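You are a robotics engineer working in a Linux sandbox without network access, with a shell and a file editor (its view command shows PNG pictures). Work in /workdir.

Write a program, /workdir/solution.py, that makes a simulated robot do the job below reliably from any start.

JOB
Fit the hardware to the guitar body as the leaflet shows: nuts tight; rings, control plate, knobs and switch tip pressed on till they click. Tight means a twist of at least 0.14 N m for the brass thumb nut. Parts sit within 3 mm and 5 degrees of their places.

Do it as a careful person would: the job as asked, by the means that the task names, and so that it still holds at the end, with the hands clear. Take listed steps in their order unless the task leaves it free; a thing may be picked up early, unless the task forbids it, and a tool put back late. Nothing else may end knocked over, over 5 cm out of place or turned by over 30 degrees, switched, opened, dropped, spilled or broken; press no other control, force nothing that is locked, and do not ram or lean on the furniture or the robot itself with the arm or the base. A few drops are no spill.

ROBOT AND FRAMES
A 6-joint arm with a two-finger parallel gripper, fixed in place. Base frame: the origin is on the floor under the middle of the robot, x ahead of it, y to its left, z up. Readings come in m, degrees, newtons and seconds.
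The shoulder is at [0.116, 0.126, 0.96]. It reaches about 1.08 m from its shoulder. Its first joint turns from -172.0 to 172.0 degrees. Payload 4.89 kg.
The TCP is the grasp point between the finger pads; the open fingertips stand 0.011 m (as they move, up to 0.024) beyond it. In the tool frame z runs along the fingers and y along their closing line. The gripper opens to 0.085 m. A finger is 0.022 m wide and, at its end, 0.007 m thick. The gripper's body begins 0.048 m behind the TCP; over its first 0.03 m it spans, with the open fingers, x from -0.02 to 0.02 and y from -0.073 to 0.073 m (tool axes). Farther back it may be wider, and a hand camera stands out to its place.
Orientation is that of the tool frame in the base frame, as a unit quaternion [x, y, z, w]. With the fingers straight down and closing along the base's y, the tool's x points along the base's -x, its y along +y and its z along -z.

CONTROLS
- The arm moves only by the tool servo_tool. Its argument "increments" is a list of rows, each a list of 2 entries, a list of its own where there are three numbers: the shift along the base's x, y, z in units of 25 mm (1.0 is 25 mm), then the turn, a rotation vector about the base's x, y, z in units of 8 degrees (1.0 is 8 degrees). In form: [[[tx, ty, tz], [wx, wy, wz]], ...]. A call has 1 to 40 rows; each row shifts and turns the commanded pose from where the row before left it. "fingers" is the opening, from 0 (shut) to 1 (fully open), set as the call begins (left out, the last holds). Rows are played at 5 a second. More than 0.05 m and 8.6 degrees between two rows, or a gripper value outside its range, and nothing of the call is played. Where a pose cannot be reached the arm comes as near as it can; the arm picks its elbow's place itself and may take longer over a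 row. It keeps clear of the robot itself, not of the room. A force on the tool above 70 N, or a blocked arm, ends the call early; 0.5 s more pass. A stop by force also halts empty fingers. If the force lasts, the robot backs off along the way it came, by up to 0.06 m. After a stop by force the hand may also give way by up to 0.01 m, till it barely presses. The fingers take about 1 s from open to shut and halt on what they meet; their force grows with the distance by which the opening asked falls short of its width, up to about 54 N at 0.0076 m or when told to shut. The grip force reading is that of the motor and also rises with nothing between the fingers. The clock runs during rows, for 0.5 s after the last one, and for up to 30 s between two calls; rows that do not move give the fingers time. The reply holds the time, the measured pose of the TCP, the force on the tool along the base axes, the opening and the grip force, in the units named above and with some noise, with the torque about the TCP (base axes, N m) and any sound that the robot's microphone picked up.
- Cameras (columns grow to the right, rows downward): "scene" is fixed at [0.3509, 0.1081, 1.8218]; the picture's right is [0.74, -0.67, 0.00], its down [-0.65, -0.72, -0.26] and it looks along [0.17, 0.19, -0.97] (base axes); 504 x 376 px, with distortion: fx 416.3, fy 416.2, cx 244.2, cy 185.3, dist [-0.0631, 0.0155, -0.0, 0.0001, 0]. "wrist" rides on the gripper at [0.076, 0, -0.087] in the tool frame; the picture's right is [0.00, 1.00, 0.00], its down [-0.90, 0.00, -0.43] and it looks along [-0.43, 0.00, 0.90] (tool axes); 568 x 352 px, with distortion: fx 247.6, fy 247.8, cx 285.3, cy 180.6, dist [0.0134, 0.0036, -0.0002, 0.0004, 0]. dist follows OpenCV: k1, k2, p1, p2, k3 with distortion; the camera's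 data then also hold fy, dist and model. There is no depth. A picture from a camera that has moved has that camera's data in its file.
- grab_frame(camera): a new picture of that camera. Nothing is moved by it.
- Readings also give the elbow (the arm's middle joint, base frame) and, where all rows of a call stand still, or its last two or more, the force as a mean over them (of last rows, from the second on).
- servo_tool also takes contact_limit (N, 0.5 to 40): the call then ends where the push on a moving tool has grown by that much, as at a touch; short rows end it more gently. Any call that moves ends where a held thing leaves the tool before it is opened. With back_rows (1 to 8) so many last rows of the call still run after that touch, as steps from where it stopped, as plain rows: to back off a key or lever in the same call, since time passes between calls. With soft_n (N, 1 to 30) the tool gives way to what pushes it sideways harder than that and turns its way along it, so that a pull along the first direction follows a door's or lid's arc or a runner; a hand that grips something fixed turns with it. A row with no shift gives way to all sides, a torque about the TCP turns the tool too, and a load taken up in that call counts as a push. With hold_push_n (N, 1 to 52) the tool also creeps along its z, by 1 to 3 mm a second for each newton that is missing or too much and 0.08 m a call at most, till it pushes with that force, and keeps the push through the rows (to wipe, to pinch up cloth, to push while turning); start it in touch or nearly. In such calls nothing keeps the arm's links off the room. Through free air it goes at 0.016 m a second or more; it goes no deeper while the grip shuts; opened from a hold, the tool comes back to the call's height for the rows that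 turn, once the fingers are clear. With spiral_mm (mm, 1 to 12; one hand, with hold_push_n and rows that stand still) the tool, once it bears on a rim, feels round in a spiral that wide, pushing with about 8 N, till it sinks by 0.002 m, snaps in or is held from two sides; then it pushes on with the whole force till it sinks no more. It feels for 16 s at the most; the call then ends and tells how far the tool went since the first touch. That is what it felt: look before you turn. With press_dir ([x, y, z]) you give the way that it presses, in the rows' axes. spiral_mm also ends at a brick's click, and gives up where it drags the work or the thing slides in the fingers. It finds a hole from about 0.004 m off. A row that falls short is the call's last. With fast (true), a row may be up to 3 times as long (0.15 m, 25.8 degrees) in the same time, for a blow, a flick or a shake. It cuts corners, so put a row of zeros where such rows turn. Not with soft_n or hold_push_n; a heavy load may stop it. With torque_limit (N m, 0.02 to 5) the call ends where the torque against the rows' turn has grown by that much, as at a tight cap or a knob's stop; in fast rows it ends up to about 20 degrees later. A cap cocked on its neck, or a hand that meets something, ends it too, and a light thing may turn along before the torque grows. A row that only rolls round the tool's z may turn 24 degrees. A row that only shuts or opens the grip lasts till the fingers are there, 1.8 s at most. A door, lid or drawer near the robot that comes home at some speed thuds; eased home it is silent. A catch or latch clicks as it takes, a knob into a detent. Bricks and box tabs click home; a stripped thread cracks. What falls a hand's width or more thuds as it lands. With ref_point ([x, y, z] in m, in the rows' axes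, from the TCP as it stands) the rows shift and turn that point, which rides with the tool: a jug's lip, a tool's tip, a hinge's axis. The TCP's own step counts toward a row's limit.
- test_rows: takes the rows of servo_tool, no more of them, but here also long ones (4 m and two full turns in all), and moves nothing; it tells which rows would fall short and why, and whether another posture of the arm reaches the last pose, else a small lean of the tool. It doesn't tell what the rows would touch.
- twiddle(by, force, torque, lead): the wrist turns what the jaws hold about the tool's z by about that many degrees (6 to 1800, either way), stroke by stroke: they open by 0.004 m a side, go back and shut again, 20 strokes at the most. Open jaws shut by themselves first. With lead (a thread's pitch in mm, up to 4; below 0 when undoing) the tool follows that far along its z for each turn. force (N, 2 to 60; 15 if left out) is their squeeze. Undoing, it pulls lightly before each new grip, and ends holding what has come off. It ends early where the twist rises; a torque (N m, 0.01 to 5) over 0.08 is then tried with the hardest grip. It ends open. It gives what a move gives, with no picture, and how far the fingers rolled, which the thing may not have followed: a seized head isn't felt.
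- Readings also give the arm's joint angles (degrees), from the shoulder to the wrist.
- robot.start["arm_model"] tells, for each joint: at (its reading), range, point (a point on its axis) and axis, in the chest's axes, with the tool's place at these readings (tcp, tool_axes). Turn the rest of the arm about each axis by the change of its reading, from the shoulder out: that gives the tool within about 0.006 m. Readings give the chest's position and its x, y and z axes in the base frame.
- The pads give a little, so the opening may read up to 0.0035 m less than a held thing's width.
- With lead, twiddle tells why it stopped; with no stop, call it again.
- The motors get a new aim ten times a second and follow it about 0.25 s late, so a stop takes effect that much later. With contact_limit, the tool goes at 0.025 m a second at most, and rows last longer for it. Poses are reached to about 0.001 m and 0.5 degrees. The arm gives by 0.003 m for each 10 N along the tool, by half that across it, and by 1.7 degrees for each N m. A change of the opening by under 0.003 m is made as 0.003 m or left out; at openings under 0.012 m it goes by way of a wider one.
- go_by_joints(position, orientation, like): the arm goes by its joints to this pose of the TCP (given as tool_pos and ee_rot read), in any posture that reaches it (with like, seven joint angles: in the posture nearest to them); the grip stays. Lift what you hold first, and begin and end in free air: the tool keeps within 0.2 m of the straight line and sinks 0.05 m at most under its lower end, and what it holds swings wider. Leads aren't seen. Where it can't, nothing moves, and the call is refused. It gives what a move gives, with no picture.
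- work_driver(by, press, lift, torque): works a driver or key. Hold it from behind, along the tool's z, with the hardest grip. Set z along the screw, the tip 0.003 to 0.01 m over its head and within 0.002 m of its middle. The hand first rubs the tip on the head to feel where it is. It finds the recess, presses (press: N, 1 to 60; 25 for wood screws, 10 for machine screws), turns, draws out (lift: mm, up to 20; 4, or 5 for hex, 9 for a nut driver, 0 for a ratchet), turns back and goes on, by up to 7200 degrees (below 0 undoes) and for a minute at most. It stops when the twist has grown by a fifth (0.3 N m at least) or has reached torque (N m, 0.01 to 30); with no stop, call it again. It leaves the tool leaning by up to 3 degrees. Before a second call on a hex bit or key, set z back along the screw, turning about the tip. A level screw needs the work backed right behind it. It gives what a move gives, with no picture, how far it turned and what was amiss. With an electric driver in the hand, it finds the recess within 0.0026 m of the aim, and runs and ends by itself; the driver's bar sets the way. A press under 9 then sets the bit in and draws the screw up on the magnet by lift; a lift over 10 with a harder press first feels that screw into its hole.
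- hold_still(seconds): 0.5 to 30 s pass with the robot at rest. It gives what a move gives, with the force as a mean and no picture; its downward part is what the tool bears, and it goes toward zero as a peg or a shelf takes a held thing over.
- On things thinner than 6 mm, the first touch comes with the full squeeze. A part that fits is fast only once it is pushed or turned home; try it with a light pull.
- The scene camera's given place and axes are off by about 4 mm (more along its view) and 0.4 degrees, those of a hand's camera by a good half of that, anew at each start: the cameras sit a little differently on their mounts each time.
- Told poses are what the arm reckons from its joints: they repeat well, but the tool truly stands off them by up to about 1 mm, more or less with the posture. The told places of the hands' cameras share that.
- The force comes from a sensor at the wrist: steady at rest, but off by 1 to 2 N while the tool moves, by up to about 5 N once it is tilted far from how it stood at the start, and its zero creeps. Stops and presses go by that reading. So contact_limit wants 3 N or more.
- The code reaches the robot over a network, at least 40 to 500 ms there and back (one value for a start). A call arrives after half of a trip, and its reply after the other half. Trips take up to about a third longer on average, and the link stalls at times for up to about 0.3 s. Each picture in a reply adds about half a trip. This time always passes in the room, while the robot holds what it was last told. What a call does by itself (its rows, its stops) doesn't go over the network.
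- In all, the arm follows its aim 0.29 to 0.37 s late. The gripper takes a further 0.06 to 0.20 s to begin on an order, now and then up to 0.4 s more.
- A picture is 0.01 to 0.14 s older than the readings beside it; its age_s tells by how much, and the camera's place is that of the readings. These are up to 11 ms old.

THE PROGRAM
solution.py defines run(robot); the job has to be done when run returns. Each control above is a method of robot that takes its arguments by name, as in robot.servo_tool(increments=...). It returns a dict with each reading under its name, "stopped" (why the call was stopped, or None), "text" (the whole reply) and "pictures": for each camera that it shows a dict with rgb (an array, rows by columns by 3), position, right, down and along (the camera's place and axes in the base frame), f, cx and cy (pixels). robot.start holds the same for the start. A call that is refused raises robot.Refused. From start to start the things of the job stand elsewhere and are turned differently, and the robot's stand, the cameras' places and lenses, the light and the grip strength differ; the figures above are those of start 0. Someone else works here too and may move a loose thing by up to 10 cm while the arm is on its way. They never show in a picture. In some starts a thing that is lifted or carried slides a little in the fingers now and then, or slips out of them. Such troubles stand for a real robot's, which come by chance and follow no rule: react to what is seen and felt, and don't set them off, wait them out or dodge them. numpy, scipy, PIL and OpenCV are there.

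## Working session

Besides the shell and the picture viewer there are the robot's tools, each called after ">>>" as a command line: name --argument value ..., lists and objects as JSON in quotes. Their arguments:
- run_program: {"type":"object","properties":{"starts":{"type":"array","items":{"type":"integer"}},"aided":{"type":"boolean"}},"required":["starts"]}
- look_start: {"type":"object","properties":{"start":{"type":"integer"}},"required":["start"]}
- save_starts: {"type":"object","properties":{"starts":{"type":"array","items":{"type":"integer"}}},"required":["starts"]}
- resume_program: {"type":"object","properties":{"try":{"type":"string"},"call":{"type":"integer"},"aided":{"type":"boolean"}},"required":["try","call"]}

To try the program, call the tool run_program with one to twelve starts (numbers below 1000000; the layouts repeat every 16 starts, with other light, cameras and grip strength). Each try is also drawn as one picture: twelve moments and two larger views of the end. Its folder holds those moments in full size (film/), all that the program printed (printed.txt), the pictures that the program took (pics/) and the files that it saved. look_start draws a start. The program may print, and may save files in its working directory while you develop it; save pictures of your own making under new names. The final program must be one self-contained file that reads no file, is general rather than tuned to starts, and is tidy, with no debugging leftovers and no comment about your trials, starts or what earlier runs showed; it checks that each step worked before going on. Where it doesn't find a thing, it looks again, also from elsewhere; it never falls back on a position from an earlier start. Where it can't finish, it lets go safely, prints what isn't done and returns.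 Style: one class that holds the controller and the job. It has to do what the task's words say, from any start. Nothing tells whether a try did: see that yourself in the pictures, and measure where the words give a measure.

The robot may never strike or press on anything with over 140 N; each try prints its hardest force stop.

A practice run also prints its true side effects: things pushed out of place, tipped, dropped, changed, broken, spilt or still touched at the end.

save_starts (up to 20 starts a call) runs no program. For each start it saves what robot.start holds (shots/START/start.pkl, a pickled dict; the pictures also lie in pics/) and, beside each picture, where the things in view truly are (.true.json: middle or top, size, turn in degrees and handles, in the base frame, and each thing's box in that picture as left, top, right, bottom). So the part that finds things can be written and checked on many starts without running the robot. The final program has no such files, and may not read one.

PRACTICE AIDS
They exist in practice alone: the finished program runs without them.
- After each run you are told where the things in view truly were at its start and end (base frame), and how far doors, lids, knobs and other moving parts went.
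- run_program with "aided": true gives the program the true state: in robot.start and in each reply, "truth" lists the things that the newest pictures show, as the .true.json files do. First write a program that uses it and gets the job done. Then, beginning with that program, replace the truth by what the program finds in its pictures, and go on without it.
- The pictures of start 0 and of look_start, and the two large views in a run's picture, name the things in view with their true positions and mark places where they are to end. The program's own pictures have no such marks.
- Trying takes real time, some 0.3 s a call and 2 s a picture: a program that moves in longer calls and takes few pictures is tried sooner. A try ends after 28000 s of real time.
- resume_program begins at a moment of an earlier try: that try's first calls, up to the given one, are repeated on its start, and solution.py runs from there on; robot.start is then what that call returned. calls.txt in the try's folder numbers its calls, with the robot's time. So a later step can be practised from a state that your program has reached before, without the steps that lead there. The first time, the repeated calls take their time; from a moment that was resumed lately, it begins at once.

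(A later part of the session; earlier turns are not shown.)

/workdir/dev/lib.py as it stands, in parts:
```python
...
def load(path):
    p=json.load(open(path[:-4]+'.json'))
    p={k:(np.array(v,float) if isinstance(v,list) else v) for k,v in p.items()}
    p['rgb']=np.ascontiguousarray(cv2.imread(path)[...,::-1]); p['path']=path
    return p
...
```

```bash
cd /workdir; cat src/c_arm.py src/d_find.py; cat dev/build.sh
```

```text
# ---------------------------------------------------------------- the controller and the job

class GuitarJob:
    """Drives the arm and does the job. A step that fails raises RuntimeError."""

    STILL = [[0.0] * 3, [0.0] * 3]
    FULL_OPENING = 85 * MM

    def __init__(self, robot):
        self.robot = robot
        self.sounds = ""
        self.read(robot.start)
        arm = robot.start["arm_model"]
        points, axes = np.array(arm["point"]), np.array(arm["axis"])
        flat = points - np.outer(points @ axes[1], axes[1])
        self.arm = Record(base=np.array(robot.start["chest position"]) + points[0], roll=arm["range"][6][1] - 2,
                          offset=(points[6] - points[0]) @ axes[1], upper=length(flat[3] - flat[1]),
                          fore=length(flat[4] - flat[3]), wrist=abs((points[6] - points[4]) @ axes[5]),
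                          hand=(arm["tcp"] - points[5]) @ axes[6])
        self.camera = inverse(self.tool) @ make_view(robot.start["pictures"]["wrist"]).told
        self.mount = Record(pose=np.eye(4))
        self.table = 0.74
        self.guitar = None
        self.fixtures = []
        self.parts = []
        self.held = None
        self.skins = {}

    # ---- readings and motion

    def read(self, reply):
        self.tool = pose(Rotation.from_quat(reply["ee_rot"]).as_matrix(), reply["tool_pos"])
        self.opening = reply["grip_width"]
        self.force = np.array(reply.get("mean force", reply["force"]))
        self.reply = reply
        return reply

    def posture(self, T):
        """The arm at one or many tool poses: its spare reach, its last joint's roll, where its wrist lies."""
        arm, x, z = self.arm, T[..., :3, 0], T[..., :3, 2]
        knuckle = T[..., :3, 3] - arm.hand * z
        out = knuckle - arm.base
        ahead = heading(np.degrees(np.arctan2(out[..., 1], out[..., 0])
                                   - np.arcsin(np.minimum(1.0, arm.offset / length(out[..., :2])))))
        side = np.cross(Z, ahead)
        link = unit(np.cross(z, side))
        wrist = knuckle - arm.wrist * link
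        stretch = np.hypot(dot(wrist - arm.base, ahead), wrist[..., 2] - arm.base[2])
        roll = np.degrees(np.arctan2(dot(np.cross(x, link), z), -dot(link, x)))
        spare = arm.upper + arm.fore - 6 * MM - stretch
        return Record(spare=spare, roll=roll, ahead=ahead,
                      ok=(spare > 0) & (stretch > 0.25) & (abs(roll) < arm.roll) & (abs(dot(z, side)) < 0.94),
                      joints=np.array([knuckle + 0.06 * z, knuckle, wrist, wrist - arm.offset * side]))

    def waypoints(self, goal, step):
        """Poses on a straight way to the goal, with the wrist rolling evenly within its range."""
        start, rolls = self.tool, (self.posture(self.tool).roll, self.posture(goal).roll)
        lean = angle(start[:3, 2], goal[:3, 2])
        axis = unit(np.cross(start[:3, 2], goal[:3, 2])) if lean > 1e-3 else X
        turning = max(length(rotation_between(start, goal)), np.hypot(lean, rolls[1] - rolls[0]))
        count = int(max(length(goal[:3, 3] - start[:3, 3]) / step, turning / 7.0)) + 1
        while True:
            poses = [start]
            for share in np.arange(1, count) / count:
                T = pose(turn(axis, lean * share)[:3, :3] @ start[:3, :3],
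                         start[:3, 3] + share * (goal[:3, 3] - start[:3, 3]))
                posture = self.posture(T)
                T[:3, 3] += posture.ahead * min(posture.spare + 2 * MM, 0)
                slip = rolls[0] + share * (rolls[1] - rolls[0]) - self.posture(T).roll
                poses.append(T @ turn(Z, slip))
            poses.append(goal)
            if all(length(rotation_between(a, b)) < 8 and length(b[:3, 3] - a[:3, 3]) < 0.048
                   for a, b in zip(poses, poses[1:])):
                return poses
            count += 1 + count // 8

    def play(self, rows, **options):
        """Play rows, in several calls if need be; tells whether they all ran."""
        for first in range(0, len(rows), 40):
            reply = self.read(self.robot.servo_tool(increments=rows[first:first + 40], **options))
            if reply["stopped"]:
                return False
        return True

    def rows_to(self, *goals, step=0.04):
        rows, here = [], self.tool
        for goal in goals:
            poses = self.waypoints(goal, step)
            rows += [[((b[:3, 3] - a[:3, 3]) / 0.025).tolist(), (rotation_between(a, b) / 8).tolist()]
                     for a, b in zip(poses, poses[1:])]
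            self.tool = goal
        self.tool = here
        return rows

    def go(self, *goals, step=0.04, opening=None):
        """Move through free air and come to rest at the last goal."""
        options = {} if opening is None else {"fingers": min(opening / self.FULL_OPENING, 1.0)}
        ran = self.play(self.rows_to(*goals, step=step) + [self.STILL], **options)
        if not ran:
            raise RuntimeError(f"the arm was stopped: {self.reply['stopped']}")
        if length(goals[-1][:3, 3] - self.tool[:3, 3]) > 6 * MM or length(rotation_between(self.tool, goals[-1])) > 3:
            raise RuntimeError("the arm fell short of its goal")

    def raised(self, T, height):
        """The pose lifted till the fingertips are at this height, drawn in where the arm is too short."""
        T = shift(z=max(0.0, height + 0.025 - T[2, 3])) @ T
        posture = self.posture(T)
        return shift(*posture.ahead * min(posture.spare, 0)) @ T

    def travel(self, goal, opening=None):
        """Go up, across over everything on the table, and down to the goal."""
        height = self.table + (0.11 if self.held else 0.085)
        self.go(self.raised(self.tool, height), self.raised(goal, height), goal, opening=opening)

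    # ---- room for the hand

    def things(self, but=None):
        """The (shape, pose) of everything that is known to lie on the table."""
        known = [(p.shape, p.pose) for p in self.parts if p.pose is not None and p is not but and p is not self.held]
        return known + self.fixtures + ([(GUITAR, self.guitar)] if self.guitar is not None else [])

    def gaps(self, points, things, table=None):
        """How far each point is from these things and the table."""
        gap = points[:, 2] - (table or self.table)
        for shape, T in things:
            local = apply(inverse(T), points)
            near = length(local - shape.centre) - shape.radius < np.minimum(gap, 0.08)
            if near.any():
                gap[near] = np.minimum(gap[near], distance(shape, local[near]))
        return gap

    def room(self, T, opening, things):
        """The least room that the hand, its camera and the wrist have to spare at a tool pose."""
        key = round(opening / MM)
        if key not in self.skins:
            skins = [skin(solid, (4 if k < 2 else 12) * MM) for k, solid in enumerate(hand_solids(key * MM))]
            margins = [np.full(len(s), (0.4, 1.0, 3.0)[min(k // 2, 2)] * MM) for k, s in enumerate(skins)]
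            housing = apply(self.camera, -12 * MM * Z)
            self.skins[key] = np.vstack(skins + [housing]), np.concatenate(margins + [[0.034]])
        points, margins = self.skins[key]
        points = np.vstack([apply(T, points), self.posture(T).joints])
        return (self.gaps(points, things) - np.r_[margins, 0.05, 0.06, 0.07, 0.065]).min()

    # ---- looking

    def look(self):
        view = make_view(self.robot.grab_frame(camera="wrist")["pictures"]["wrist"])
        view.pose = view.told @ self.mount.pose
        view.hand = [(bulk(hand_solids(self.opening)), self.tool)]
        return view

    def aim(self, point, span, ray, but=None):
        """Put the camera about `span` from a point, looking at it as nearly along `ray` as the arm allows."""
        index, slant, back = np.meshgrid(np.arange(len(ATTITUDES)), (8, 18, 28), (0, 0.025, 0.06, 0.11))
        poses, slant, back = ATTITUDES[index.ravel()], slant.ravel(), back.ravel()
        sights = dot(poses[:, :3, :3], (heading(slant) @ np.array([Z, -X, Y]))[:, None])
        eyes = point - sights * (span + back)[:, None]
        poses[:, :3, 3] = eyes - poses[:, :3, :3] @ self.camera[:3, 3]
        posture = self.posture(poses)
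        cost = (angle(sights, ray) + 0.25 * angle(poses[:, :3, 2], -Z) + 0.1 * abs(slant - 18) + 250 * back
                + 0.015 * abs(posture.roll - self.posture(self.tool).roll))
        for k in np.flatnonzero(posture.ok)[np.argsort(cost[posture.ok])]:
            if self.room(poses[k], self.FULL_OPENING, self.things()) > 8 * MM and not any(
                    hidden(shape, apply(inverse(T), eyes[k]), apply(inverse(T), point[None] + 5 * MM * Z), 0)[0]
                    for shape, T in self.things(but)):
                self.travel(poses[k], self.FULL_OPENING)
                return self.look()
        raise RuntimeError("no place to look from")

    def on_guitar(self, x, y, z=0.0):
        return apply(self.guitar, np.array([x, y, z]))

    def slanted(self, bearing, slant):
        """A line of sight that is `slant` degrees off the vertical, towards a bearing on the guitar."""
        return heading(yaw_of(self.guitar) + bearing) * np.sin(np.radians(slant)) - Z * np.cos(np.radians(slant))

    def calibrate(self):
        """Find the guitar and the camera's true place on the hand together, from all round."""
        views = [self.aim(self.on_guitar(x, y), span, self.slanted(bearing, slant)) for x, y, span, bearing, slant in (
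            (-0.02, -0.01, 0.27, 90, 18), (-0.085, -0.03, 0.18, -40, 18), (-0.04, -0.03, 0.19, 30, 42),
            (0.02, -0.01, 0.19, 140, 38), (-0.04, -0.03, 0.18, 220, 18))]
        self.guitar = fit(GUITAR, self.guitar, views, (10, 10, 8, 0.3, 0.3, 3), (8, 6, 4, 3, 2, 1.5, 1.2, 1.2),
                          mount=self.mount)
        self.table = self.guitar[2, 3] - GUITAR_HEIGHT
        return views

    # ---- finding the parts

    def settle(self, shape, guess, views, propped=True):
        """The best (score, pose) of a part near a guess: level on what is under it, or propped on an edge."""
        centre = apply(guess, shape.centre)
        things = [(other, T) for other, T in self.things()
                  if distance(other, apply(inverse(T), centre[None]))[0] < shape.radius + 0.04]
        axes = np.vstack([guess[:3, :3].T, -guess[:3, :3].T])
        level = align(axes[np.argmax(axes[:, 2])], Z, centre) @ guess
        if shape.is_round and abs(guess[2, 2]) < 0.7:
            level = align(guess[:3, 2], guess[:3, 2] * [1, 1, 0], centre) @ guess
        lowest = apply(level, shape.skin)[:, 2].min() - self.table
        starts = [(shift(z=height - lowest) @ level, (4, 4, 0.15, 0.05, 0.05, 6), 0.0)
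                  for height in FLOORS if abs(height - lowest) < 0.015]
        if propped:
            floor = 0 if lowest < 0.03 else GUITAR_HEIGHT
            for side in heading(np.arange(4) * 90 + np.degrees(np.arctan2(*axes[np.argmin(abs(axes[:, 2]))][1::-1]))):
                slope = np.degrees(np.arctan2(MAT_HEIGHT, 0.8 * np.ptp(apply(level, shape.skin) @ side)))
                T = turn(np.cross(side, Z), min(slope, 25), centre) @ level
                T[2, 3] += self.table + floor - apply(T, shape.skin)[:, 2].min()
                if self.gaps(apply(T, shape.skin), things, -1.0).min() < 5 * MM:
                    starts.append((T, (4, 4, 2, 10, 10, 6), 0.04))
        best = (0.0, guess)
        for start, freedom, doubt in starts:
            T = fit(shape, start, views, freedom, (4, 3, 2, 1.5, 1.2), things)
            points = apply(T, shape.skin)
            amiss = abs(self.gaps(points, things).min())
            if doubt:
                amiss = max(amiss, self.gaps(points, things, -1.0).min())
            value = score(shape, T, views, things) - doubt - 60 * max(amiss - 1.5 * MM, 0)
            best = max(best, (value, T), key=lambda trial: trial[0])
        return best

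    def spot(self, parts, views, middle, half, cell=1.5 * MM):
        """Look for these parts in the views, within a rectangle of the table that is square to the guitar."""
        frame = pose(self.guitar[:3, :3], [*middle[:2], self.table])
        maps = chart(views, frame, half, cell, self.fixtures[:1] + [(GUITAR, self.guitar)])
        grid = apply(frame, maps.points[::2, ::2])
        for name, shape in SHAPES.items():
            wanted = [part for part in parts if part.name == name]
            if not wanted:
                continue
            floors, found = {}, []
            for height in FLOORS:
                above, under = (self.gaps(grid.reshape(-1, 3) + (height + z) * Z, self.things()) for z in (7 * MM, 0))
                floor = np.float32((above > 2 * MM) & (under < 7 * MM)).reshape(grid.shape[:2])
                floors[height] = cv2.resize(floor, maps.points.shape[1::-1])
            for up, doubt in zip(shape.rests, (0.0, 0.02, 0.1, 0.1)):
                if sum(value > 0.6 - doubt for value, _ in found) >= len(wanted):
                    break
                spins = np.arange(0, 180 if up[2] and len(shape.spins) == 2 else 360, min(15, 0.17 / shape.radius))
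                spins = [0] if shape.is_round and up[2] else spins
                trials = [self.settle(shape, T, views, propped=False)
                          for T in search(maps, shape, resting(shape, up), floors, spins, 2 + len(wanted))]
                for _, T in sorted(trials, key=lambda trial: -trial[0])[:1 + len(wanted)]:
                    value, T = self.settle(shape, T, views)
                    found.append((value - doubt, T))
            found.sort(key=lambda trial: -trial[0])
            self.ranking = getattr(self, "ranking", {}); self.ranking[name] = found
            for value, T in found:
                if wanted and value > 0.2 and self.gaps(apply(T, shape.centre[None]), self.things())[0] > 2 * MM:
                    wanted.pop().pose = T

    def find_fixture(self, shape, rest, views, x, y, cell):
        """Find a mat or the leaflet near its usual place beside the guitar."""
        things = [(GUITAR, self.guitar)]
        maps = chart(views, self.guitar @ shift(x, y, -GUITAR_HEIGHT), (0.33, 0.33), cell, things)
        near = np.float32(length(maps.points) < 0.13)
        trials = [fit(shape, T, views, (5, 5, 0.1, 0.03, 0.03, 2), (4, 3, 2, 1.5), things)
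                  for T in search(maps, shape, rest, {0.0: near}, range(-44, 45, 2), 3)]
        return max(trials, key=lambda T: score(shape, T, views, things))
cd /workdir; cat src/a_geom.py src/b_vision.py src/c_arm.py $(ls src/d_*.py 2>/dev/null) "$@" > solution.py
```

```bash
cd /workdir; echo -----; cat dev/x_manip.py; echo -----; cat dev/x_collect.py; echo -----; cat dev/data.py dev/t_search.py dev/t_spot.py dev/t_show.py dev/fake.py dev/lib.py dev/grid.py; ls runs
```

```text
-----

NAMES={'pickup ring':'ring','brass thumb nut':'nut','wooden knob':'knob'}
def say(job,tag):
    r=job.reply; P=apply(inverse(job.guitar),job.tool[:3,3])*1000
    extra={k:v for k,v in r.items() if k not in('t','tool_pos','ee_rot','force','moment','grip_width','gripper_force','joint angles','elbow','chest position','chest axes','stopped','text','pictures','truth','mean force')}
    print(' ',tag,'tcp',np.round(P,1),'w %.1f'%(job.opening*1000),'F',np.round(job.force,1),'stop',r['stopped'],extra)
def settle(job,goal):
    for _ in range(3):
        if length(goal[:3,3]-job.tool[:3,3])<.3*MM and length(rotation_between(job.tool,goal))<.25: break
        job.play(job.rows_to(goal)+[job.STILL])
def rel(A,B):
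    D=inverse(A)@B; return np.round(np.r_[D[:3,3]*1000,Rotation.from_matrix(D[:3,:3]).as_rotvec(degrees=True)],1)
def run(robot):
    job=GuitarJob(robot); T=robot.start['truth']
    b=[t for t in T if t['name']=='guitar body'][0]
    job.guitar=shift(*b['centre'][:2],.78)@turn(Z,b['yaw'])
    job.go(job.raised(job.tool,0.95))
    job.calibrate()
    job.fixtures=[(model([block(0,0,250,160,-10,0,'mat')],0.05),job.guitar@shift(0,.18,-.04)@turn(X,50)@shift(0,.16,0))]
    todo=[(NAMES.get(t['name'],t['name']),t) for t in T]
    # name, x,y, entry z, yaw, finger low above part bottom, travel, finish
    for name,x,y,entry,yaw,low,depth,finish in (
        ('walnut pickup',-10,0,0,0,18,20,None),('maple pickup',63.8,0,0,0,18,20,None),
        ('ring',-10,0,12,0,2,14,'press'),('ring',63.8,0,12,0,2,14,'press'),
        ('tailpiece',-110,0,25,0,3,25,None),('bridge',-62,0,18,0,3,16,None),
        ('nut',-110,-41,25,0,3,12,'turn'),('nut',-110,41,25,0,3,12,'turn'),
        ('control plate',-66.1,-96,0,-90,9,9,'press2'),('knob',-102.1,-96,18,0,4,16,'press'),('knob',-66.1,-96,18,0,4,16,'press')):
        k=[n for n,_ in todo].index(name); t=todo.pop(k)[1]; S=SHAPES[name]
        P=shift(*t['centre'][:2],t['foot_top_z'][0])@turn(Z,t['yaw']-(90 if name=='control plate' else 0))
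        c=apply(P,S.centre); V=[job.aim(c,.165,r) for r in (job.slanted(60,15),job.slanted(130,40))]
        P0=P; P=fit(S,P,V,(3,3,1,.2,.2,3),(4,3,2,1.5,1.2,1.2))
        print(name,'fit',rel(P0,P),[round(edge_score(S,P,v)[0],2) for v in V])
        w=S.high[0]*2; op=w+10*MM
        target=job.guitar@shift(x*MM,y*MM,entry*MM)@turn(Z,yaw)
        opts=[]
        spins=range(0,360,15) if name in('nut','knob') else (0,180)
        for s in spins:
            G=turn(Z,s+90)@shift(z=low*MM+finger_reach(w))@turn(Y,180)
            for s2 in ([0] if name=='control plate' else spins):
                tg=target@turn(Z,s2)
                if name in('nut','knob'):
                    if abs((inverse(job.guitar)@tg@G)[0 if name=='nut' else 1,1])<.99: continue
                a,b_=job.posture(P@G),job.posture(tg@G)
                if a.ok and b_.ok: opts.append((abs(a.roll)+abs(b_.roll),G,tg))
        _,G,target=min(opts,key=lambda o:o[0])
        job.travel(shift(z=.03)@P@G,op); job.go(P@G,step=.015); settle(job,P@G)
        job.play([job.STILL]*4,fingers=0); say(job,'grip'); 
        G=inverse(P)@job.tool; job.held=True
        job.go(shift(z=.02)@job.tool,step=.01)
        hover=shift(z=.004)@target@G
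        job.travel(shift(z=.01)@hover); settle(job,hover)
        v=job.look(); Q0=job.tool@inverse(G)
        Q=fit(S,Q0,[v],(1.5,.5,.5,.3,2,.5),(4,3,2,1.5,1.2,1.2),axes=job.tool[:3,:3])
        g=fit(GUITAR,job.guitar,[v],(2,2,.1,.02,.02,.7),(3,2,1.5,1.2),others=[(S,Q)])
        print('  inhand',rel(job.tool,Q@inverse(Q0)@job.tool),round(edge_score(S,Q,v)[0],2),'guitar',rel(job.guitar,g),round(edge_score(GUITAR,g,v,[(S,Q)])[0],2))
        target=g@inverse(job.guitar)@target; job.guitar=g; G=inverse(Q)@job.tool
        settle(job,shift(z=.003)@target@G); say(job,'hover'); print('  off',rel(target,job.tool@inverse(G)))
        job.play([[[0,0,-.04],[0,0,0]]]*(depth+3),contact_limit=6); say(job,'down'); print('  off',rel(target,job.tool@inverse(G)))
        job.look()
        if finish=='press':
            job.play([job.STILL]*12,hold_push_n=45); say(job,'press'); print(job.reply['text'])
            job.play([[[0,0,.2],[0,0,0]]]*2+[job.STILL]); say(job,'unload')
        if finish=='turn':
            job.read(robot.twiddle(by=1800,force=15,torque=.2,lead=1.0)); say(job,'twiddle'); print(job.reply['text']); job.look()
        job.play([job.STILL]*3,fingers=(w+8*MM)/.085); job.held=None; say(job,'open')
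        job.play(job.rows_to(shift(z=.035)@job.tool,step=.015)+[job.STILL]); job.look()
        if finish=='press2':
            job.go(shift(z=.01)@job.tool,opening=.016); job.play([[[0,0,-.08],[0,0,0]]]*25,contact_limit=5); say(job,'touch')
            job.play([job.STILL]*12,hold_push_n=45); say(job,'press'); job.play(job.rows_to(shift(z=.05)@job.tool,step=.015)+[job.STILL])
    for r in (job.slanted(90,10),job.slanted(60,45)): v=job.aim(job.on_guitar(-.04,-.02),.2,r)
-----

def run(robot):
    import pickle
    job=GuitarJob(robot); T=robot.start['truth']
    b=[t for t in T if t['name']=='guitar body'][0]
    job.guitar=shift(*b['centre'][:2],.78)@turn(Z,b['yaw'])
    job.go(job.raised(job.tool,0.95))
    V=job.calibrate(); print('CAL',np.round(job.guitar[:3,3],4),np.round([edge_score(GUITAR,job.guitar,v)[0] for v in V],2))
    job.fixtures=[(model([block(0,0,250,160,-10,0,'mat')],0.05),job.guitar@shift(0,.18,-.04)@turn(X,50)@shift(0,.16,0))]
    log=[('cal',None,job.tool)]*5
    for x in (0.32,-0.31):
        for y in (-0.12,0.0,0.12):
            job.aim(job.on_guitar(x,y,-0.03),0.25,-Z); log.append(('survey',x,job.tool))
        for t in sorted([t for t in T if t['name'] not in ('guitar body',) and 'board' not in t['name'] and 'lead' not in t['name'] and 'plug' not in t['name'] and 'mat' not in t['name'] and 'leaflet' not in t['name']],key=lambda t:-t['centre'][1]):
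            P=np.array(t['centre'])
            if apply(inverse(job.guitar),P)[0]*x<0: continue
            for ray in (job.slanted(60,15),job.slanted(130,40)):
                job.aim(P,0.165,ray); log.append(('part',t,job.tool))
    pickle.dump(dict(log=log,guitar=job.guitar,mount=job.mount.pose,truth=T,camera=job.camera),open('log.pkl','wb'))
-----
import sys,pickle,glob,os; sys.path[:0]=['/workdir/dev','/workdir']
from lib import *
from solution import *
NAMES={'pickup ring':'ring','brass thumb nut':'nut','wooden knob':'knob'}
RUNS=['010_start112']+[f'009_start{s}' for s in range(113,120)]+['008_start8']+[f'010_start{s}' for s in range(121,128)]
def dataset(k):
    run=RUNS[k]; L=pickle.load(open(f'/workdir/runs/{run}/log.pkl','rb'))
    V=[]
    for p,(kind,tag,tool) in zip(pics(run)[1:],L['log']):
        v=make_view(p); v.pose=v.told@L['mount']; v.hand=[(bulk(hand_solids(.085)),v.told@inverse(L['camera']))]; v.kind,v.tag,v.p=kind,tag,p; V.append(v)
    L['views']=V; L['scene']=make_view(pics(run,'scene')[0]); L['wrist0']=make_view(pics(run)[0]); return L
def draw(v,items,gain=1.0,scale=2,box=None):
    im=cv2.resize(np.clip(v.image[...,::-1]*gain,0,255).astype(np.uint8),None,fx=scale,fy=scale,interpolation=cv2.INTER_CUBIC)
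    for S,T in items:
        for u in outline_in(v,S,T,())[1]: cv2.circle(im,tuple(np.round((u+.5)*scale-.5).astype(int)),1,(0,255,0),-1)
    return im
from data import *
import time
def table_tone(views,g):
    gx,gy=np.meshgrid(np.arange(-.52,.52,.01),np.arange(-.18,.17,.01)); pts=np.stack([gx.ravel(),gy.ravel(),0*gx.ravel()-.04],1)
    pts=apply(g,pts[(GUITAR.outline(pts)>.02)&((abs(abs(pts[:,0])-.31)>.11)|(abs(pts[:,1])>.16))])
    return np.median(np.vstack([tone(sample(v.image,project(v,pts[in_sight(v,pts,[(GUITAR,g)])]))) for v in views]),0)
def prep(k):
    L=dataset(k); ref=table_tone(L['views'][:5],L['guitar'])
    for v in L['views']: v.table=ref
    return L
UPS={'walnut pickup':[Z],'maple pickup':[Z],'ring':[Z],'tailpiece':[Z],'bridge':[Z,X,-X],'control plate':[Z],'nut':[Z,X],'knob':[Z,X],'switch tip':[X,Z]}
if __name__=='__main__':
  for k in map(int,sys.argv[1:]):
    L=prep(k); g=L['guitar']
    for x,names in ((.32,list(UPS)[:3]),(-.31,list(UPS)[3:])):
        V=[v for v in L['views'] if v.kind=='survey' and v.tag==x]; t0=time.time()
        maps=chart(V,g@shift(x*1.1,.03,-.04),(.2,.27),.0015,[(GUITAR,g)])
        for n in names:
            S=SHAPES[n]; C=[]
            for up in UPS[n]:
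                rnd=n in('nut','knob','switch tip')
                spins=[0] if rnd and up is Z else np.arange(0,360 if n in('control plate','knob','switch tip') else 180,min(15,np.degrees(.003/S.radius)))
                C+=[(s,T,up) for s,T in search(maps,S,resting(S,up),(0,.009),spins,4)]
            C.sort(key=lambda c:-c[0]); tr=[t for t in L['truth'] if NAMES.get(t['name'],t['name'])==n]
            out=[]
            for s,T,up in C[:5]:
                d=min(length(apply(T,S.centre)[:2]-t['centre'][:2]) for t in tr)*1000
                out.append('%s%.2f%s'%('*' if d<7 else '',s,'' if up is Z else 'L'))
            print(k,n,len(tr),[t['tilt'] for t in tr],*out)
        print('  t %.1f'%(time.time()-t0))
from t_search import *
from fake import Fake
def mkjob(L):
    job=GuitarJob(Fake()); job.guitar=L['guitar']; job.table=job.guitar[2,3]-.04
    job.parts=[Record(name=n,shape=SHAPES[n],pose=None) for n in ['walnut pickup','maple pickup','ring','ring','tailpiece','bridge','nut','nut','control plate','knob','knob','switch tip']]
    return job
def mats(job,L):
    V=[v for v in L['views'] if v.kind in('survey','cal')]
    T=job.find_fixture(LEAFLET,LEAFLET_LEAN,V,0,.2,.006); job.fixtures=[(LEAFLET,T),(LEAFLET_FOOT,T@inverse(LEAFLET_LEAN))]
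    out=['leaflet',np.round(apply(inverse(job.guitar),T[:3,3])*1000),round(yaw_of(T),1),np.round(agreement(LEAFLET,T,V),2)]
    for x in (.32,-.31):
        V=[v for v in L['views'] if v.kind=='survey' and v.tag==x]
        T=job.find_fixture(MAT,np.eye(4),V,x,0,.003); job.fixtures.append((MAT,T))
        tr=[t for t in L['truth'] if t['name'].endswith('board') and length(T[:2,3]-t['centre'][:2])<.1]
        out+=[np.round(apply(inverse(job.guitar),T[:3,3])*1000),round(yaw_of(T)),np.round(agreement(MAT,T,V),2),*[np.round((T[:2,3]-t['centre'][:2])*1000,1) for t in tr]]
    print(' mat',*out)
def report(job,L,n):
    S=SHAPES[n]; tr=[t for t in L['truth'] if NAMES.get(t['name'],t['name'])==n]; out=[]
    for s,T in job.ranking[n][:len(tr)+2]:
        d=min(length(apply(T,S.centre)-t['centre']) for t in tr)*1000
        out.append('%s%.2f/%d'%('*' if d<7 else '',s,angle(T[:3,2],Z)))
    ok=all(p.pose is not None and min(length(apply(p.pose,S.centre)-t['centre']) for t in tr)<.006 for p in job.parts if p.name==n)
    return '%s %s %s %s'%('' if ok else 'BAD',n[:6],[t['tilt'] for t in tr],' '.join(out))
if __name__=='__main__':
  for k in map(int,sys.argv[1:]):
    L=prep(k); job=mkjob(L); t0=time.time(); mats(job,L)
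    for x,names in ((.32,list(SHAPES)[:3]),(-.31,list(SHAPES)[3:])):
        V=[v for v in L['views'] if v.kind=='survey' and v.tag==x]
        job.spot([p for p in job.parts if p.name in names],V,job.on_guitar(x*1.1,.03),(.2,.27))
    print(k,'t %.0f'%(time.time()-t0),' |'.join(report(job,L,n) for n in SHAPES),flush=True)
    pickle.dump((job.fixtures,[(p.name,p.pose) for p in job.parts]),open(f'/workdir/dev/spot{k}.pkl','wb'))
from t_spot import *
ims=[]
for k in map(int,sys.argv[1:]):
    L=prep(k); F,P=pickle.load(open(f'spot{k}.pkl','rb'))
    for v in [v for v in L['views'] if v.kind=='survey'][3:]:
        ims.append(draw(v,F+[(SHAPES[n],T) for n,T in P if T is not None],scale=1))
sheet(ims,3)
import pickle,sys,numpy as np
sys.path.insert(0,'/workdir')
class Fake:
    def __init__(s,n=15): s.start=pickle.load(open(f'/workdir/shots/{n}/start.pkl','rb'))
import json,glob,cv2,numpy as np,os
def load(path):
    p=json.load(open(path[:-4]+'.json'))
    p={k:(np.array(v,float) if isinstance(v,list) else v) for k,v in p.items()}
    p['rgb']=np.ascontiguousarray(cv2.imread(path)[...,::-1]); p['path']=path
    return p
def pics(run,cam='wrist'):
    return [load(f) for f in sorted(glob.glob(f'/workdir/runs/{run}/pics/*_{cam}.png'),key=lambda f:int(os.path.basename(f).split('_')[0]))]
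def proj(p,P):
    P=np.asarray(P,float)-p['position']; z=P@p['along']
    x=P@p['right']/z;y=P@p['down']/z;r=x*x+y*y;k1,k2,p1,p2,k3=p['dist'];k=1+k1*r+k2*r*r
    return np.stack([p['f']*(x*k+2*p1*x*y+p2*(r+2*x*x))+p['cx'],p['fy']*(y*k+p1*(r+2*y*y)+2*p2*x*y)+p['cy']],-1)
def truth(s):
    return json.load(open(f'/workdir/shots/{s%16}/pics/000_scene.true.json'))['things']
def crop(p,P,w,h,scale,gain=1.0):
    u,v=proj(p,P)
    M=np.array([[scale,0,w*scale/2-u*scale],[0,scale,h*scale/2-v*scale]])
    im=cv2.warpAffine(p['rgb'],M,(int(w*scale),int(h*scale)),flags=cv2.INTER_CUBIC)
    return np.clip(im[...,::-1]*gain,0,255).astype(np.uint8)
def sheet(ims,cols,out='/workdir/dev/a.png'):
    ims=list(ims); h=max(i.shape[0] for i in ims); w=max(i.shape[1] for i in ims)
    ims=[cv2.copyMakeBorder(i,0,h-i.shape[0],0,w-i.shape[1],cv2.BORDER_CONSTANT) for i in ims]
    while len(ims)%cols: ims.append(np.zeros_like(ims[0]))
    cv2.imwrite(out,np.vstack([np.hstack(ims[i:i+cols]) for i in range(0,len(ims),cols)]))
import sys,cv2,numpy as np
out,cols,scale=sys.argv[1],int(sys.argv[2]),float(sys.argv[3])
ims=[cv2.imread(f) for f in sys.argv[4:]]
h,w=ims[0].shape[:2]
ims=[cv2.resize(i,(int(w*scale),int(h*scale)),interpolation=cv2.INTER_CUBIC if scale>1 else cv2.INTER_AREA) for i in ims]
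for i,f in zip(ims,sys.argv[4:]): cv2.putText(i,f.split('/')[-1][:-4],(4,14),0,0.5,(0,255,255),1)
while len(ims)%cols: ims.append(np.zeros_like(ims[0]))
cv2.imwrite(out,np.vstack([np.hstack(ims[i:i+cols]) for i in range(0,len(ims),cols)]))
002_start1
003_start0
004_start5
004_start6
005_start4
006_start8
007_start8
008_start8
009_start112
009_start113
009_start114
009_start115
009_start116
009_start117
009_start118
009_start119
010_start112
010_start121
010_start122
010_start123
010_start124
010_start125
010_start126
010_start127
011_start127
012_start127
```

View /workdir/start0/pics/000_scene.png

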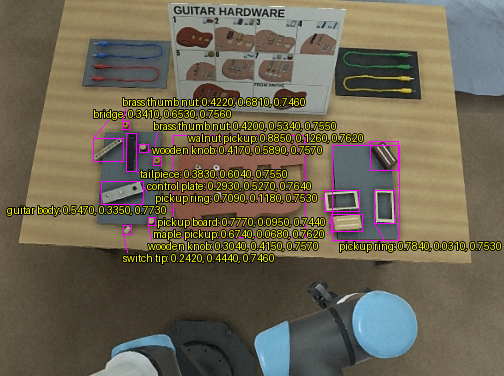

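```bash
cd /workdir; cut -c1-330 runs/012_start127/printed.txt | head -90; ls runs/012_start127 runs/012_start127/pics | head -40; cat dev/o1.txt | cut -c1-600 | head -8
```

```text
walnut pickup fit [-0.7 -0.9 -0.2 -0.1  0.  -0.2] [np.float64(0.72), np.float64(0.73)]
  grip tcp [402.5 -13.   12. ] w 36.0 F [-0.4  0.1 -0.4] stop None {"joints allow a turn about the tool's z of": [120.0, -220.0]}
  inhand [-1.   0.7  0.2  0.1 -0.8 -0.1] 0.82 guitar [-0.1 -0.1  0.1  0.  -0.   0.1] 0.78
  hover tcp [-9.6 -0.8 44.4] w 36.0 F [-0.5  0.1 -1.3] stop None {"joints allow a turn about the tool's z of": [190.0, -160.0]}
  off [-0.2  0.2  2.6  0.3  0.1  0.2]
  down tcp [-9.4 -0.3 30.4] w 36.0 F [-1.  -0.3 -0.1] stop stopped in row 19: the force on the tool changed by as much as was asked; the commanded pose now lies on the row's line, as far along as the tool got {"joints allow a turn about the tool's z of": [190.0, -160.0], 'stopped in row 19': "the force on the tool changed by as 
  off [  0.1   0.8 -11.4   0.5   0.    0.3]
  open tcp [-9.3 -0.2 30.4] w 44.1 F [-0.6 -0.   0.1] stop None {"joints allow a turn about the tool's z of": [190.0, -160.0]}
maple pickup fit [ 0.5 -0.9  0.1 -0.   0.1 -0.6] [np.float64(0.59), np.float64(0.62)]
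  grip tcp [325.7  37.9  11.1] w 36.0 F [-0.7 -0.2  0.2] stop None {"joints allow a turn about the tool's z of": [210.0, -130.0]}
  inhand [ 0.7 -0.4  0.5 -0.  -0.9  0. ] 0.77 guitar [ 0.2  0.2 -0.   0.  -0.   0. ] 0.69
  hover tcp [63.4  0.9 44.3] w 36.0 F [-0.1 -0.1 -1.1] stop None {"joints allow a turn about the tool's z of": [190.0, -150.0]}
  off [ 0.8 -0.4  3.2  0.2 -0.2 -0.3]
  down tcp [63.6  0.6 30.3] w 36.0 F [-0.1  0.  -0.3] stop stopped in row 19: the force on the tool changed by as much as was asked; the commanded pose now lies on the row's line, as far along as the tool got {"joints allow a turn about the tool's z of": [190.0, -150.0], 'stopped in row 19': "the force on the tool changed by as 
  off [  0.5  -0.3 -10.8  -0.2  -0.1  -0.2]
  open tcp [63.5  0.7 30.3] w 44.1 F [-0.   0.1 -0.3] stop None {"joints allow a turn about the tool's z of": [190.0, -150.0]}
ring fit [-1.   0.7 -0.4 -0.1 -0.1  0.3] [np.float64(0.87), np.float64(0.83)]
  grip tcp [ 281.4 -105.2   -7.2] w 48.1 F [-0.6  0.4  0.5] stop None {"joints allow a turn about the tool's z of": [210.0, -140.0]}
  inhand [ 0.1  0.4  0.3 -0.  -0.1 -0. ] 0.84 guitar [-0.3 -0.1  0.   0.  -0.  -0. ] 0.63
  hover tcp [-9.6 -0.4 37.3] w 48.1 F [-0.1 -0.1  0.1] stop None {"joints allow a turn about the tool's z of": [190.0, -160.0]}
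  off [-0.3  0.   2.1  0.   0.2 -0.1]
  down tcp [-9.6 -0.2 25.1] w 48.1 F [0.3 0.2 0.6] stop stopped in row 17: the force on the tool changed by as much as was asked; the commanded pose now lies on the row's line, as far along as the tool got {"joints allow a turn about the tool's z of": [190.0, -160.0], 'stopped in row 17': "the force on the tool changed by as muc
  off [ -0.3   0.2 -10.1   0.    0.2  -0.1]
  press tcp [-8.9  1.5 22.1] w 48.1 F [-8.1 -4.  36.6] stop None {"joints allow a turn about the tool's z of": [190.0, -160.0]}
t: 143.7
tool_pos: [0.5849, 0.4497, 0.8013]
ee_rot: [-0.385, 0.923, 0.0, 0.001]
force: [-8.3, 0.9, 44.9]
mean force: [-8.07, -4.05, 36.59]
moment: [-0.24, 0.77, -0.03]
grip_width: 0.0481
gripper_force: 49.4
joint angles: [29.4, 39.8, 0.0, 88.7, 128.5, 90.0, -15.9]
elbow: [0.2939, 0.14, 1.286]
joints allow a turn about the tool's z of: [190.0, -160.0]
chest position: [-0.0008, -0.0008, 0.9598]
chest axes: [[1.0, 0.0, 0.0008], [0.0, 1.0, 0.001], [-0.0008, -0.001, 1.0]]
  unload tcp [-8.9  1.5 22.1] w 48.1 F [-3.2 -3.3  1.8] stop stopped in row 1: the force on the tool passed its limit at 70 N (the readings are from after the stop); the commanded pose is now the measured one {"joints allow a turn about the tool's z of": [190.0, -160.0], 'stops so far': '1, the hardest at 70 N', 'stopped in row 
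  open tcp [-8.9  1.5 22.1] w 56.8 F [-0.4  0.  -0.3] stop None {"joints allow a turn about the tool's z of": [190.0, -160.0], 'heard': 'snap', 'stops so far': '1, the hardest at 70 N'}
ring fit [-1.   1.5 -0.7 -0.1 -0.   0.3] [np.float64(0.88), np.float64(0.85)]
  grip tcp [ 360.6 -114.1   -5.5] w 48.1 F [-0.4  0.2  1.5] stop None {"joints allow a turn about the tool's z of": [210.0, -130.0], 'stops so far': '1, the hardest at 70 N'}
  inhand [ 0.3  0.6  0.   0.1 -0.2 -0. ] 0.83 guitar [ 0.1  0.1 -0.1  0.  -0.   0. ] 0.55
  hover tcp [64.5  0.1 39.4] w 48.1 F [-0.5  0.4  0.3] stop None {"joints allow a turn about the tool's z of": [190.0, -150.0], 'stops so far': '1, the hardest at 70 N'}
  off [ 0.3 -0.3  2.5 -0.1 -0.   0.2]
  down tcp [64.1  0.  26.4] w 48.1 F [-0.3  0.3  0.8] stop stopped in row 16: the force on the tool changed by as much as was asked; the commanded pose now lies on the row's line, as far along as the tool got {"joints allow a turn about the tool's z of": [190.0, -150.0], 'stops so far': '1, the hardest at 70 N', 'stopped in row 
  off [ -0.1  -0.4 -10.5  -0.1  -0.    0.2]
  press tcp [64.3  0.8 22.4] w 48.1 F [-6.9 -2.3 36.3] stop None {"joints allow a turn about the tool's z of": [190.0, -150.0], 'heard': 'snap', 'stops so far': '1, the hardest at 70 N'}
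t: 186.4
tool_pos: [0.6366, 0.3978, 0.8014]
ee_rot: [-0.388, 0.922, 0.001, 0.003]
force: [-7.7, -2.6, 43.9]
mean force: [-6.86, -2.27, 36.34]
moment: [-0.12, 0.22, 0.01]
grip_width: 0.0481
gripper_force: 49.8
joint angles: [23.5, 40.7, 0.0, 87.0, 128.0, 89.9, -22.1]
elbow: [0.3119, 0.1171, 1.282]
joints allow a turn about the tool's z of: [190.0, -150.0]
chest position: [-0.0008, -0.0006, 0.9599]
chest axes: [[1.0, 0.0, 0.0011], [0.0, 1.0, 0.0006], [-0.0011, -0.0006, 1.0]]
heard: snap
stops so far: 1, the hardest at 70 N
  unload tcp [64.3  0.8 22.4] w 48.1 F [-2.3  0.4 23. ] stop None {"joints allow a turn about the tool's z of": [190.0, -150.0], 'stops so far': '1, the hardest at 70 N'}
  open tcp [64.3  0.8 22.5] w 56.8 F [0.3 0.2 0.6] stop None {"joints allow a turn about the tool's z of": [190.0, -150.0], 'stops so far': '1, the hardest at 70 N'}
tailpiece fit [-1.1  0.6 -0.6 -0.  -0.  -0. ] [np.float64(0.7), np.float64(0.79)]
  grip tcp [-300.5   25.7   -3.1] w 18.0 F [-0.1 -0.3  0.2] stop None {"joints allow a turn about the tool's z of": [160.0, -180.0], 'stops so far': '1, the hardest at 70 N'}
  inhand [ 0.1  0.9  0.4  0.  -0.2 -0. ] 0.8 guitar [ 0.1 -0.2 -0.   0.  -0.  -0.1] 0.53
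  hover tcp [-1.089e+02  1.000e-01  5.630e+01] w 18.0 F [-0.3  0.2 -0.5] stop None {"joints allow a turn about the tool's z of": [180.0, -160.0], 'stops so far': '1, the hardest at 70 N'}
  off [ 0.7 -0.3  2.8  0.1  0.   0.1]
  down tcp [-109.2    0.6   30.4] w 18.0 F [-1.  -0.1  0.5] stop stopped in row 28: the force on the tool changed by as much as was asked; the commanded pose now lies on the row's line, as far along as the tool got {"joints allow a turn about the tool's z of": [180.0, -160.0], 'stops so far': '1, the hardest at 70 N', 'stopped i
  off [  0.3   0.2 -23.1   0.    0.1   0.1]
  open tcp [-109.2    0.6   30.4] w 26.1 F [-0.6 -0.   0.4] stop None {"joints allow a turn about the tool's z of": [180.0, -160.0], 'stops so far': '1, the hardest at 70 N'}
bridge fit [-0.9  0.4 -0.7  0.   0.  -0. ] [np.float64(0.73), np.float64(0.7)]
  grip tcp [-345.2   29.2   -4.1] w 13.9 F [0.6 0.3 0.3] stop None {"joints allow a turn about the tool's z of": [160.0, -180.0], 'stops so far': '1, the hardest at 70 N'}
  inhand [-0.   0.5 -0.1  0.   0.   0.3] 0.76 guitar [-0.6  0.4  0.  -0.  -0.   0.1] 0.42
  hover tcp [-61.6   0.   47.7] w 13.9 F [-0.1 -0.3 -0.1] stop None {"joints allow a turn about the tool's z of": [180.0, -160.0], 'stops so far': '1, the hardest at 70 N'}
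  off [-0.3  0.   2.4  0.2  0.3  0.3]
  down tcp [-61.5   0.2  31.5] w 13.9 F [-0.4 -0.3  0.3] stop stopped in row 19: the force on the tool changed by as much as was asked; the commanded pose now lies on the row's line, as far along as the tool got {"joints allow a turn about the tool's z of": [180.0, -160.0], 'stops so far': '1, the hardest at 70 N', 'stopped in r
  off [ -0.2   0.2 -13.8   0.2   0.3   0.3]
  open tcp [-61.5   0.3  31.5] w 22.0 F [-0.2 -0.4  0.2] stop None {"joints allow a turn about the tool's z of": [180.0, -160.0], 'stops so far': '1, the hardest at 70 N'}
nut fit [-0.3 -0.8 -1.   0.  -0.   0. ] [np.float64(0.54), np.float64(0.55)]
  grip tcp [-225.6   22.5   -5. ] w 20.0 F [ 0.3 -0.1  0.2] stop None {"joints allow a turn about the tool's z of": [170.0, -170.0], 'stops so far': '1, the hardest at 70 N'}
  inhand [-0.7  0.2  0.2  0.   2.1 -0. ] 0.48 guitar [ 0.4 -0.1 -0.   0.  -0.  -0.1] 0.44
  hover tcp [-109.8  -40.3   53.7] w 20.0 F [0.1 0.4 0.1] stop None {"joints allow a turn about the tool's z of": [180.0, -160.0], 'stops so far': '1, the hardest at 70 N'}
  off [-0.7 -0.6  2.  -0.2 -0.4  0.1]
  down tcp [-109.7  -40.5   49.1] w 20.0 F [-0.2  0.1  0.1] stop stopped in row 8: the force on the tool changed by as much as was asked; the commanded pose now lies on the row's line, as far along as the tool got {"joints allow a turn about the tool's z of": [180.0, -160.0], 'stops so far': '1, the hardest at 70 N', 'stopped in
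  off [-0.7 -0.4 -2.6 -0.1 -0.4  0.1]
  twiddle tcp [-109.4  -39.3   49.5] w 0.0 F [-0.5  0.   0.7] stop the grip shut on nothing {'stops so far': '1, the hardest at 70 N', 'fingers rolled': 160.0, 'strokes': 2}
t: 320.5
tool_pos: [0.4849, 0.4914, 0.8288]
runs/012_start127:
calls.txt
film
film.png
pics
printed.txt
solution.py

runs/012_start127/pics:
000_scene.json
000_scene.png
000_wrist.json
000_wrist.png
003_wrist.json
003_wrist.png
006_wrist.json
006_wrist.png
008_wrist.json
008_wrist.png
011_wrist.json
011_wrist.png
013_wrist.json
013_wrist.png
016_wrist.json
016_wrist.png
018_wrist.json
018_wrist.png
033_wrist.json
033_wrist.png
040_wrist.json
040_wrist.png
043_wrist.json
043_wrist.png
046_wrist.json
046_wrist.png
048_wrist.json
048_wrist.png
063_wrist.json
063_wrist.png
069_wrist.json
 mat leaflet [ 48. 211. -40.] -45.7 [0.47 0.62] [329. -53. -40.] -43 [0.5  0.69] [-0.4  0.7] [-299.   47.  -40.] -42 [0.54 0.74]
0 t 55  walnut [0] *0.74/0 0.23/0 | maple  [0] *0.46/0 *0.38/178 0.29/104 | ring [0, 0] *0.90/0 *0.85/0 0.16/0 | contro [0] *0.74/0 0.34/0 | tailpi [0] *0.52/0 0.27/90 0.19/0 | bridge [0] *0.64/0 0.44/0 | nut [0, 0] *0.57/0 *0.54/0 *0.19/89 0.19/89 | knob [0, 0] *0.52/0 *0.42/0 0.15/0 *0.13/179 | switch [90] *0.52/89 *0.14/0 0.04/89
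 mat leaflet [ -2. 230. -40.] -42.2 [0.44 0.51] [302.  22. -40.] -46 [0.54 0.65] [0.9 1.4] [-303.    1.  -40.] -52 [0.51 0.65]
1 t 47  walnut [13] *0.56/15 0.23/0 0.22/98 | maple  [0] *0.61/0 0.19/0 | ring [0, 0] *0.93/0 *0.90/0 0.23/0 | contro [0] *0.75/0 0.37/0 | tailpi [0] *0.70/0 0.41/0 | bridge [9] *0.58/9 0.34/9 0.16/90 | nut [0, 0] *0.70/0 *0.55/0 *0.22/89 *0.19/89 | knob [0, 0] *0.53/0 *0.42/0 0.21/117 0.17/90 | switch [90] *0.29/89 0.13/90 *0.11/0
 mat leaflet [  6. 202. -40.] -51.0 [0.51 0.59] [307.  -0. -40.] -47 [0.58 0.68] [-310.   18.  -40.] -45 [0.49 0.72] [1.9 1.1]
2 t 43 BAD walnut [17] 0.38/0 0.22/13 *0.18/161 | maple  [0] *0.61/0 0.16/0 | ring [0, 0] *0.94/0 *0.87/0 0.14/0 | contro [0] *0.82/0 0.47/0 | tailpi [0] *0.67/0 0.13/0 | bridge [0] *0.60/0 0.37/0 | nut [0, 0] *0.59/0 *0.43/0 *0.30/179 *0.19/90 | knob [0, 0] *0.48/0 *0.44/0 0.15/0 0.14/89 | switch [90] *0.70/89 0.07/90
 mat leaflet [ 12. 171. -40.] -43.0 [0.42 0.5 ] [333. -55. -40.] -40 [0.42 0.66] [-327.  -47.  -40.] -45 [0.5  0.68] [0.6 0.4]
3 t 26  walnut [0] *0.70/0 0.14/0 | maple  [0] *0.51/0 0.21/0 0.12/89 | ring [0, 0] *0.92/0 *0.85/0 0.32/0 | contro [0] *0.80/0 0.40/0 | tailpi [0] *0.61/3 0.09/0 | bridge [0] *0.58/2 0.33/0 | nut [0, 0] *0.58/0 *0.38/0 *0.36/179 *0.25/89 | knob [0, 0] *0.46/0 *0.40/0 0.16/0 0.11/89 | switch [90] *0.73/89 0.14/90
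```

```bash
cd /workdir; python3 - <<'E'
import json
for s in range(16):
    T=json.load(open(f'shots/{s}/pics/000_scene.true.json'))['things']
    if s==0: 
        for t in T[:4]: print(t)
    import numpy as np
    b=[t for t in T if t['name']=='guitar body']
    print(s,[ (t['name'][:9],round(float(np.hypot(t['centre'][0]-.06,t['centre'][1])),2),t.get('tilt')) for t in T if t['name'] in('walnut pickup','maple pickup','pickup ring','brass thumb nut','wooden knob','switch tip','bridge','tailpiece','control plate') and (t.get('tilt') or np.hypot(t['centre'][0]-.06,t['centre'][1])>.85)])
E
```

```text
{'name': 'guitar body', 'centre': [0.547, 0.335, 0.773], 'size': [0.357, 0.27, 0.065], 'yaw': -37.0, 'tilt': 0, 'foot_top_z': [0.74, 0.805], 'box': [173, 135, 305, 237]}
{'name': 'maple pickup', 'centre': [0.674, 0.068, 0.762], 'size': [0.036, 0.07, 0.026], 'yaw': 53.0, 'tilt': 0, 'foot_top_z': [0.749, 0.775], 'box': [331, 214, 362, 231]}
{'name': 'walnut pickup', 'centre': [0.885, 0.126, 0.762], 'size': [0.036, 0.07, 0.026], 'yaw': -12.0, 'tilt': 0, 'foot_top_z': [0.749, 0.775], 'box': [370, 141, 398, 170]}
{'name': 'bridge', 'centre': [0.341, 0.653, 0.756], 'size': [0.014, 0.088, 0.014], 'yaw': 85.0, 'tilt': 0, 'foot_top_z': [0.749, 0.763], 'box': [93, 138, 123, 161]}
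0 [('switch ti', 0.48, 90)]
1 [('maple pic', 0.87, 0), ('walnut pi', 0.91, 13), ('bridge', 0.88, 9), ('tailpiece', 0.85, 0), ('brass thu', 0.92, 0), ('switch ti', 0.82, 90)]
2 [('walnut pi', 0.93, 17), ('bridge', 0.86, 0), ('brass thu', 0.95, 0), ('switch ti', 0.65, 90)]
3 [('maple pic', 0.88, 0), ('walnut pi', 0.9, 0), ('bridge', 0.86, 0), ('brass thu', 0.96, 0), ('wooden kn', 0.85, 0), ('switch ti', 0.66, 90)]
4 [('walnut pi', 0.83, 11), ('bridge', 0.78, 16), ('brass thu', 0.66, 90), ('brass thu', 0.85, 0), ('wooden kn', 0.65, 90), ('switch ti', 0.59, 90)]
5 [('walnut pi', 0.87, 11), ('brass thu', 0.87, 0), ('wooden kn', 0.63, 90), ('switch ti', 0.74, 90)]
6 [('maple pic', 0.94, 0), ('walnut pi', 0.98, 0), ('bridge', 0.77, 90), ('pickup ri', 0.9, 0), ('brass thu', 0.9, 0), ('switch ti', 0.83, 90)]
7 [('walnut pi', 0.86, 0), ('brass thu', 0.86, 0), ('switch ti', 0.78, 90)]
8 [('maple pic', 0.95, 0), ('walnut pi', 1.04, 11), ('bridge', 0.77, 90), ('pickup ri', 0.88, 0), ('brass thu', 0.95, 0), ('wooden kn', 0.91, 0), ('switch ti', 0.72, 90)]
9 [('maple pic', 0.86, 0), ('walnut pi', 0.98, 0), ('bridge', 0.9, 0), ('tailpiece', 0.86, 0), ('brass thu', 0.91, 29), ('switch ti', 0.84, 90)]
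10 [('maple pic', 0.92, 0), ('bridge', 0.85, 0), ('pickup ri', 0.88, 0), ('brass thu', 0.93, 90), ('switch ti', 0.64, 90)]
11 [('maple pic', 0.93, 0), ('walnut pi', 0.96, 13), ('pickup ri', 0.85, 0), ('brass thu', 0.95, 0), ('switch ti', 0.85, 90)]
12 [('walnut pi', 0.93, 7), ('switch ti', 0.51, 90)]
13 [('walnut pi', 0.93, 13), ('switch ti', 0.57, 90)]
14 [('walnut pi', 0.89, 11), ('wooden kn', 0.8, 90), ('switch ti', 0.64, 90)]
15 [('brass thu', 0.85, 0), ('switch ti', 0.55, 90)]
```

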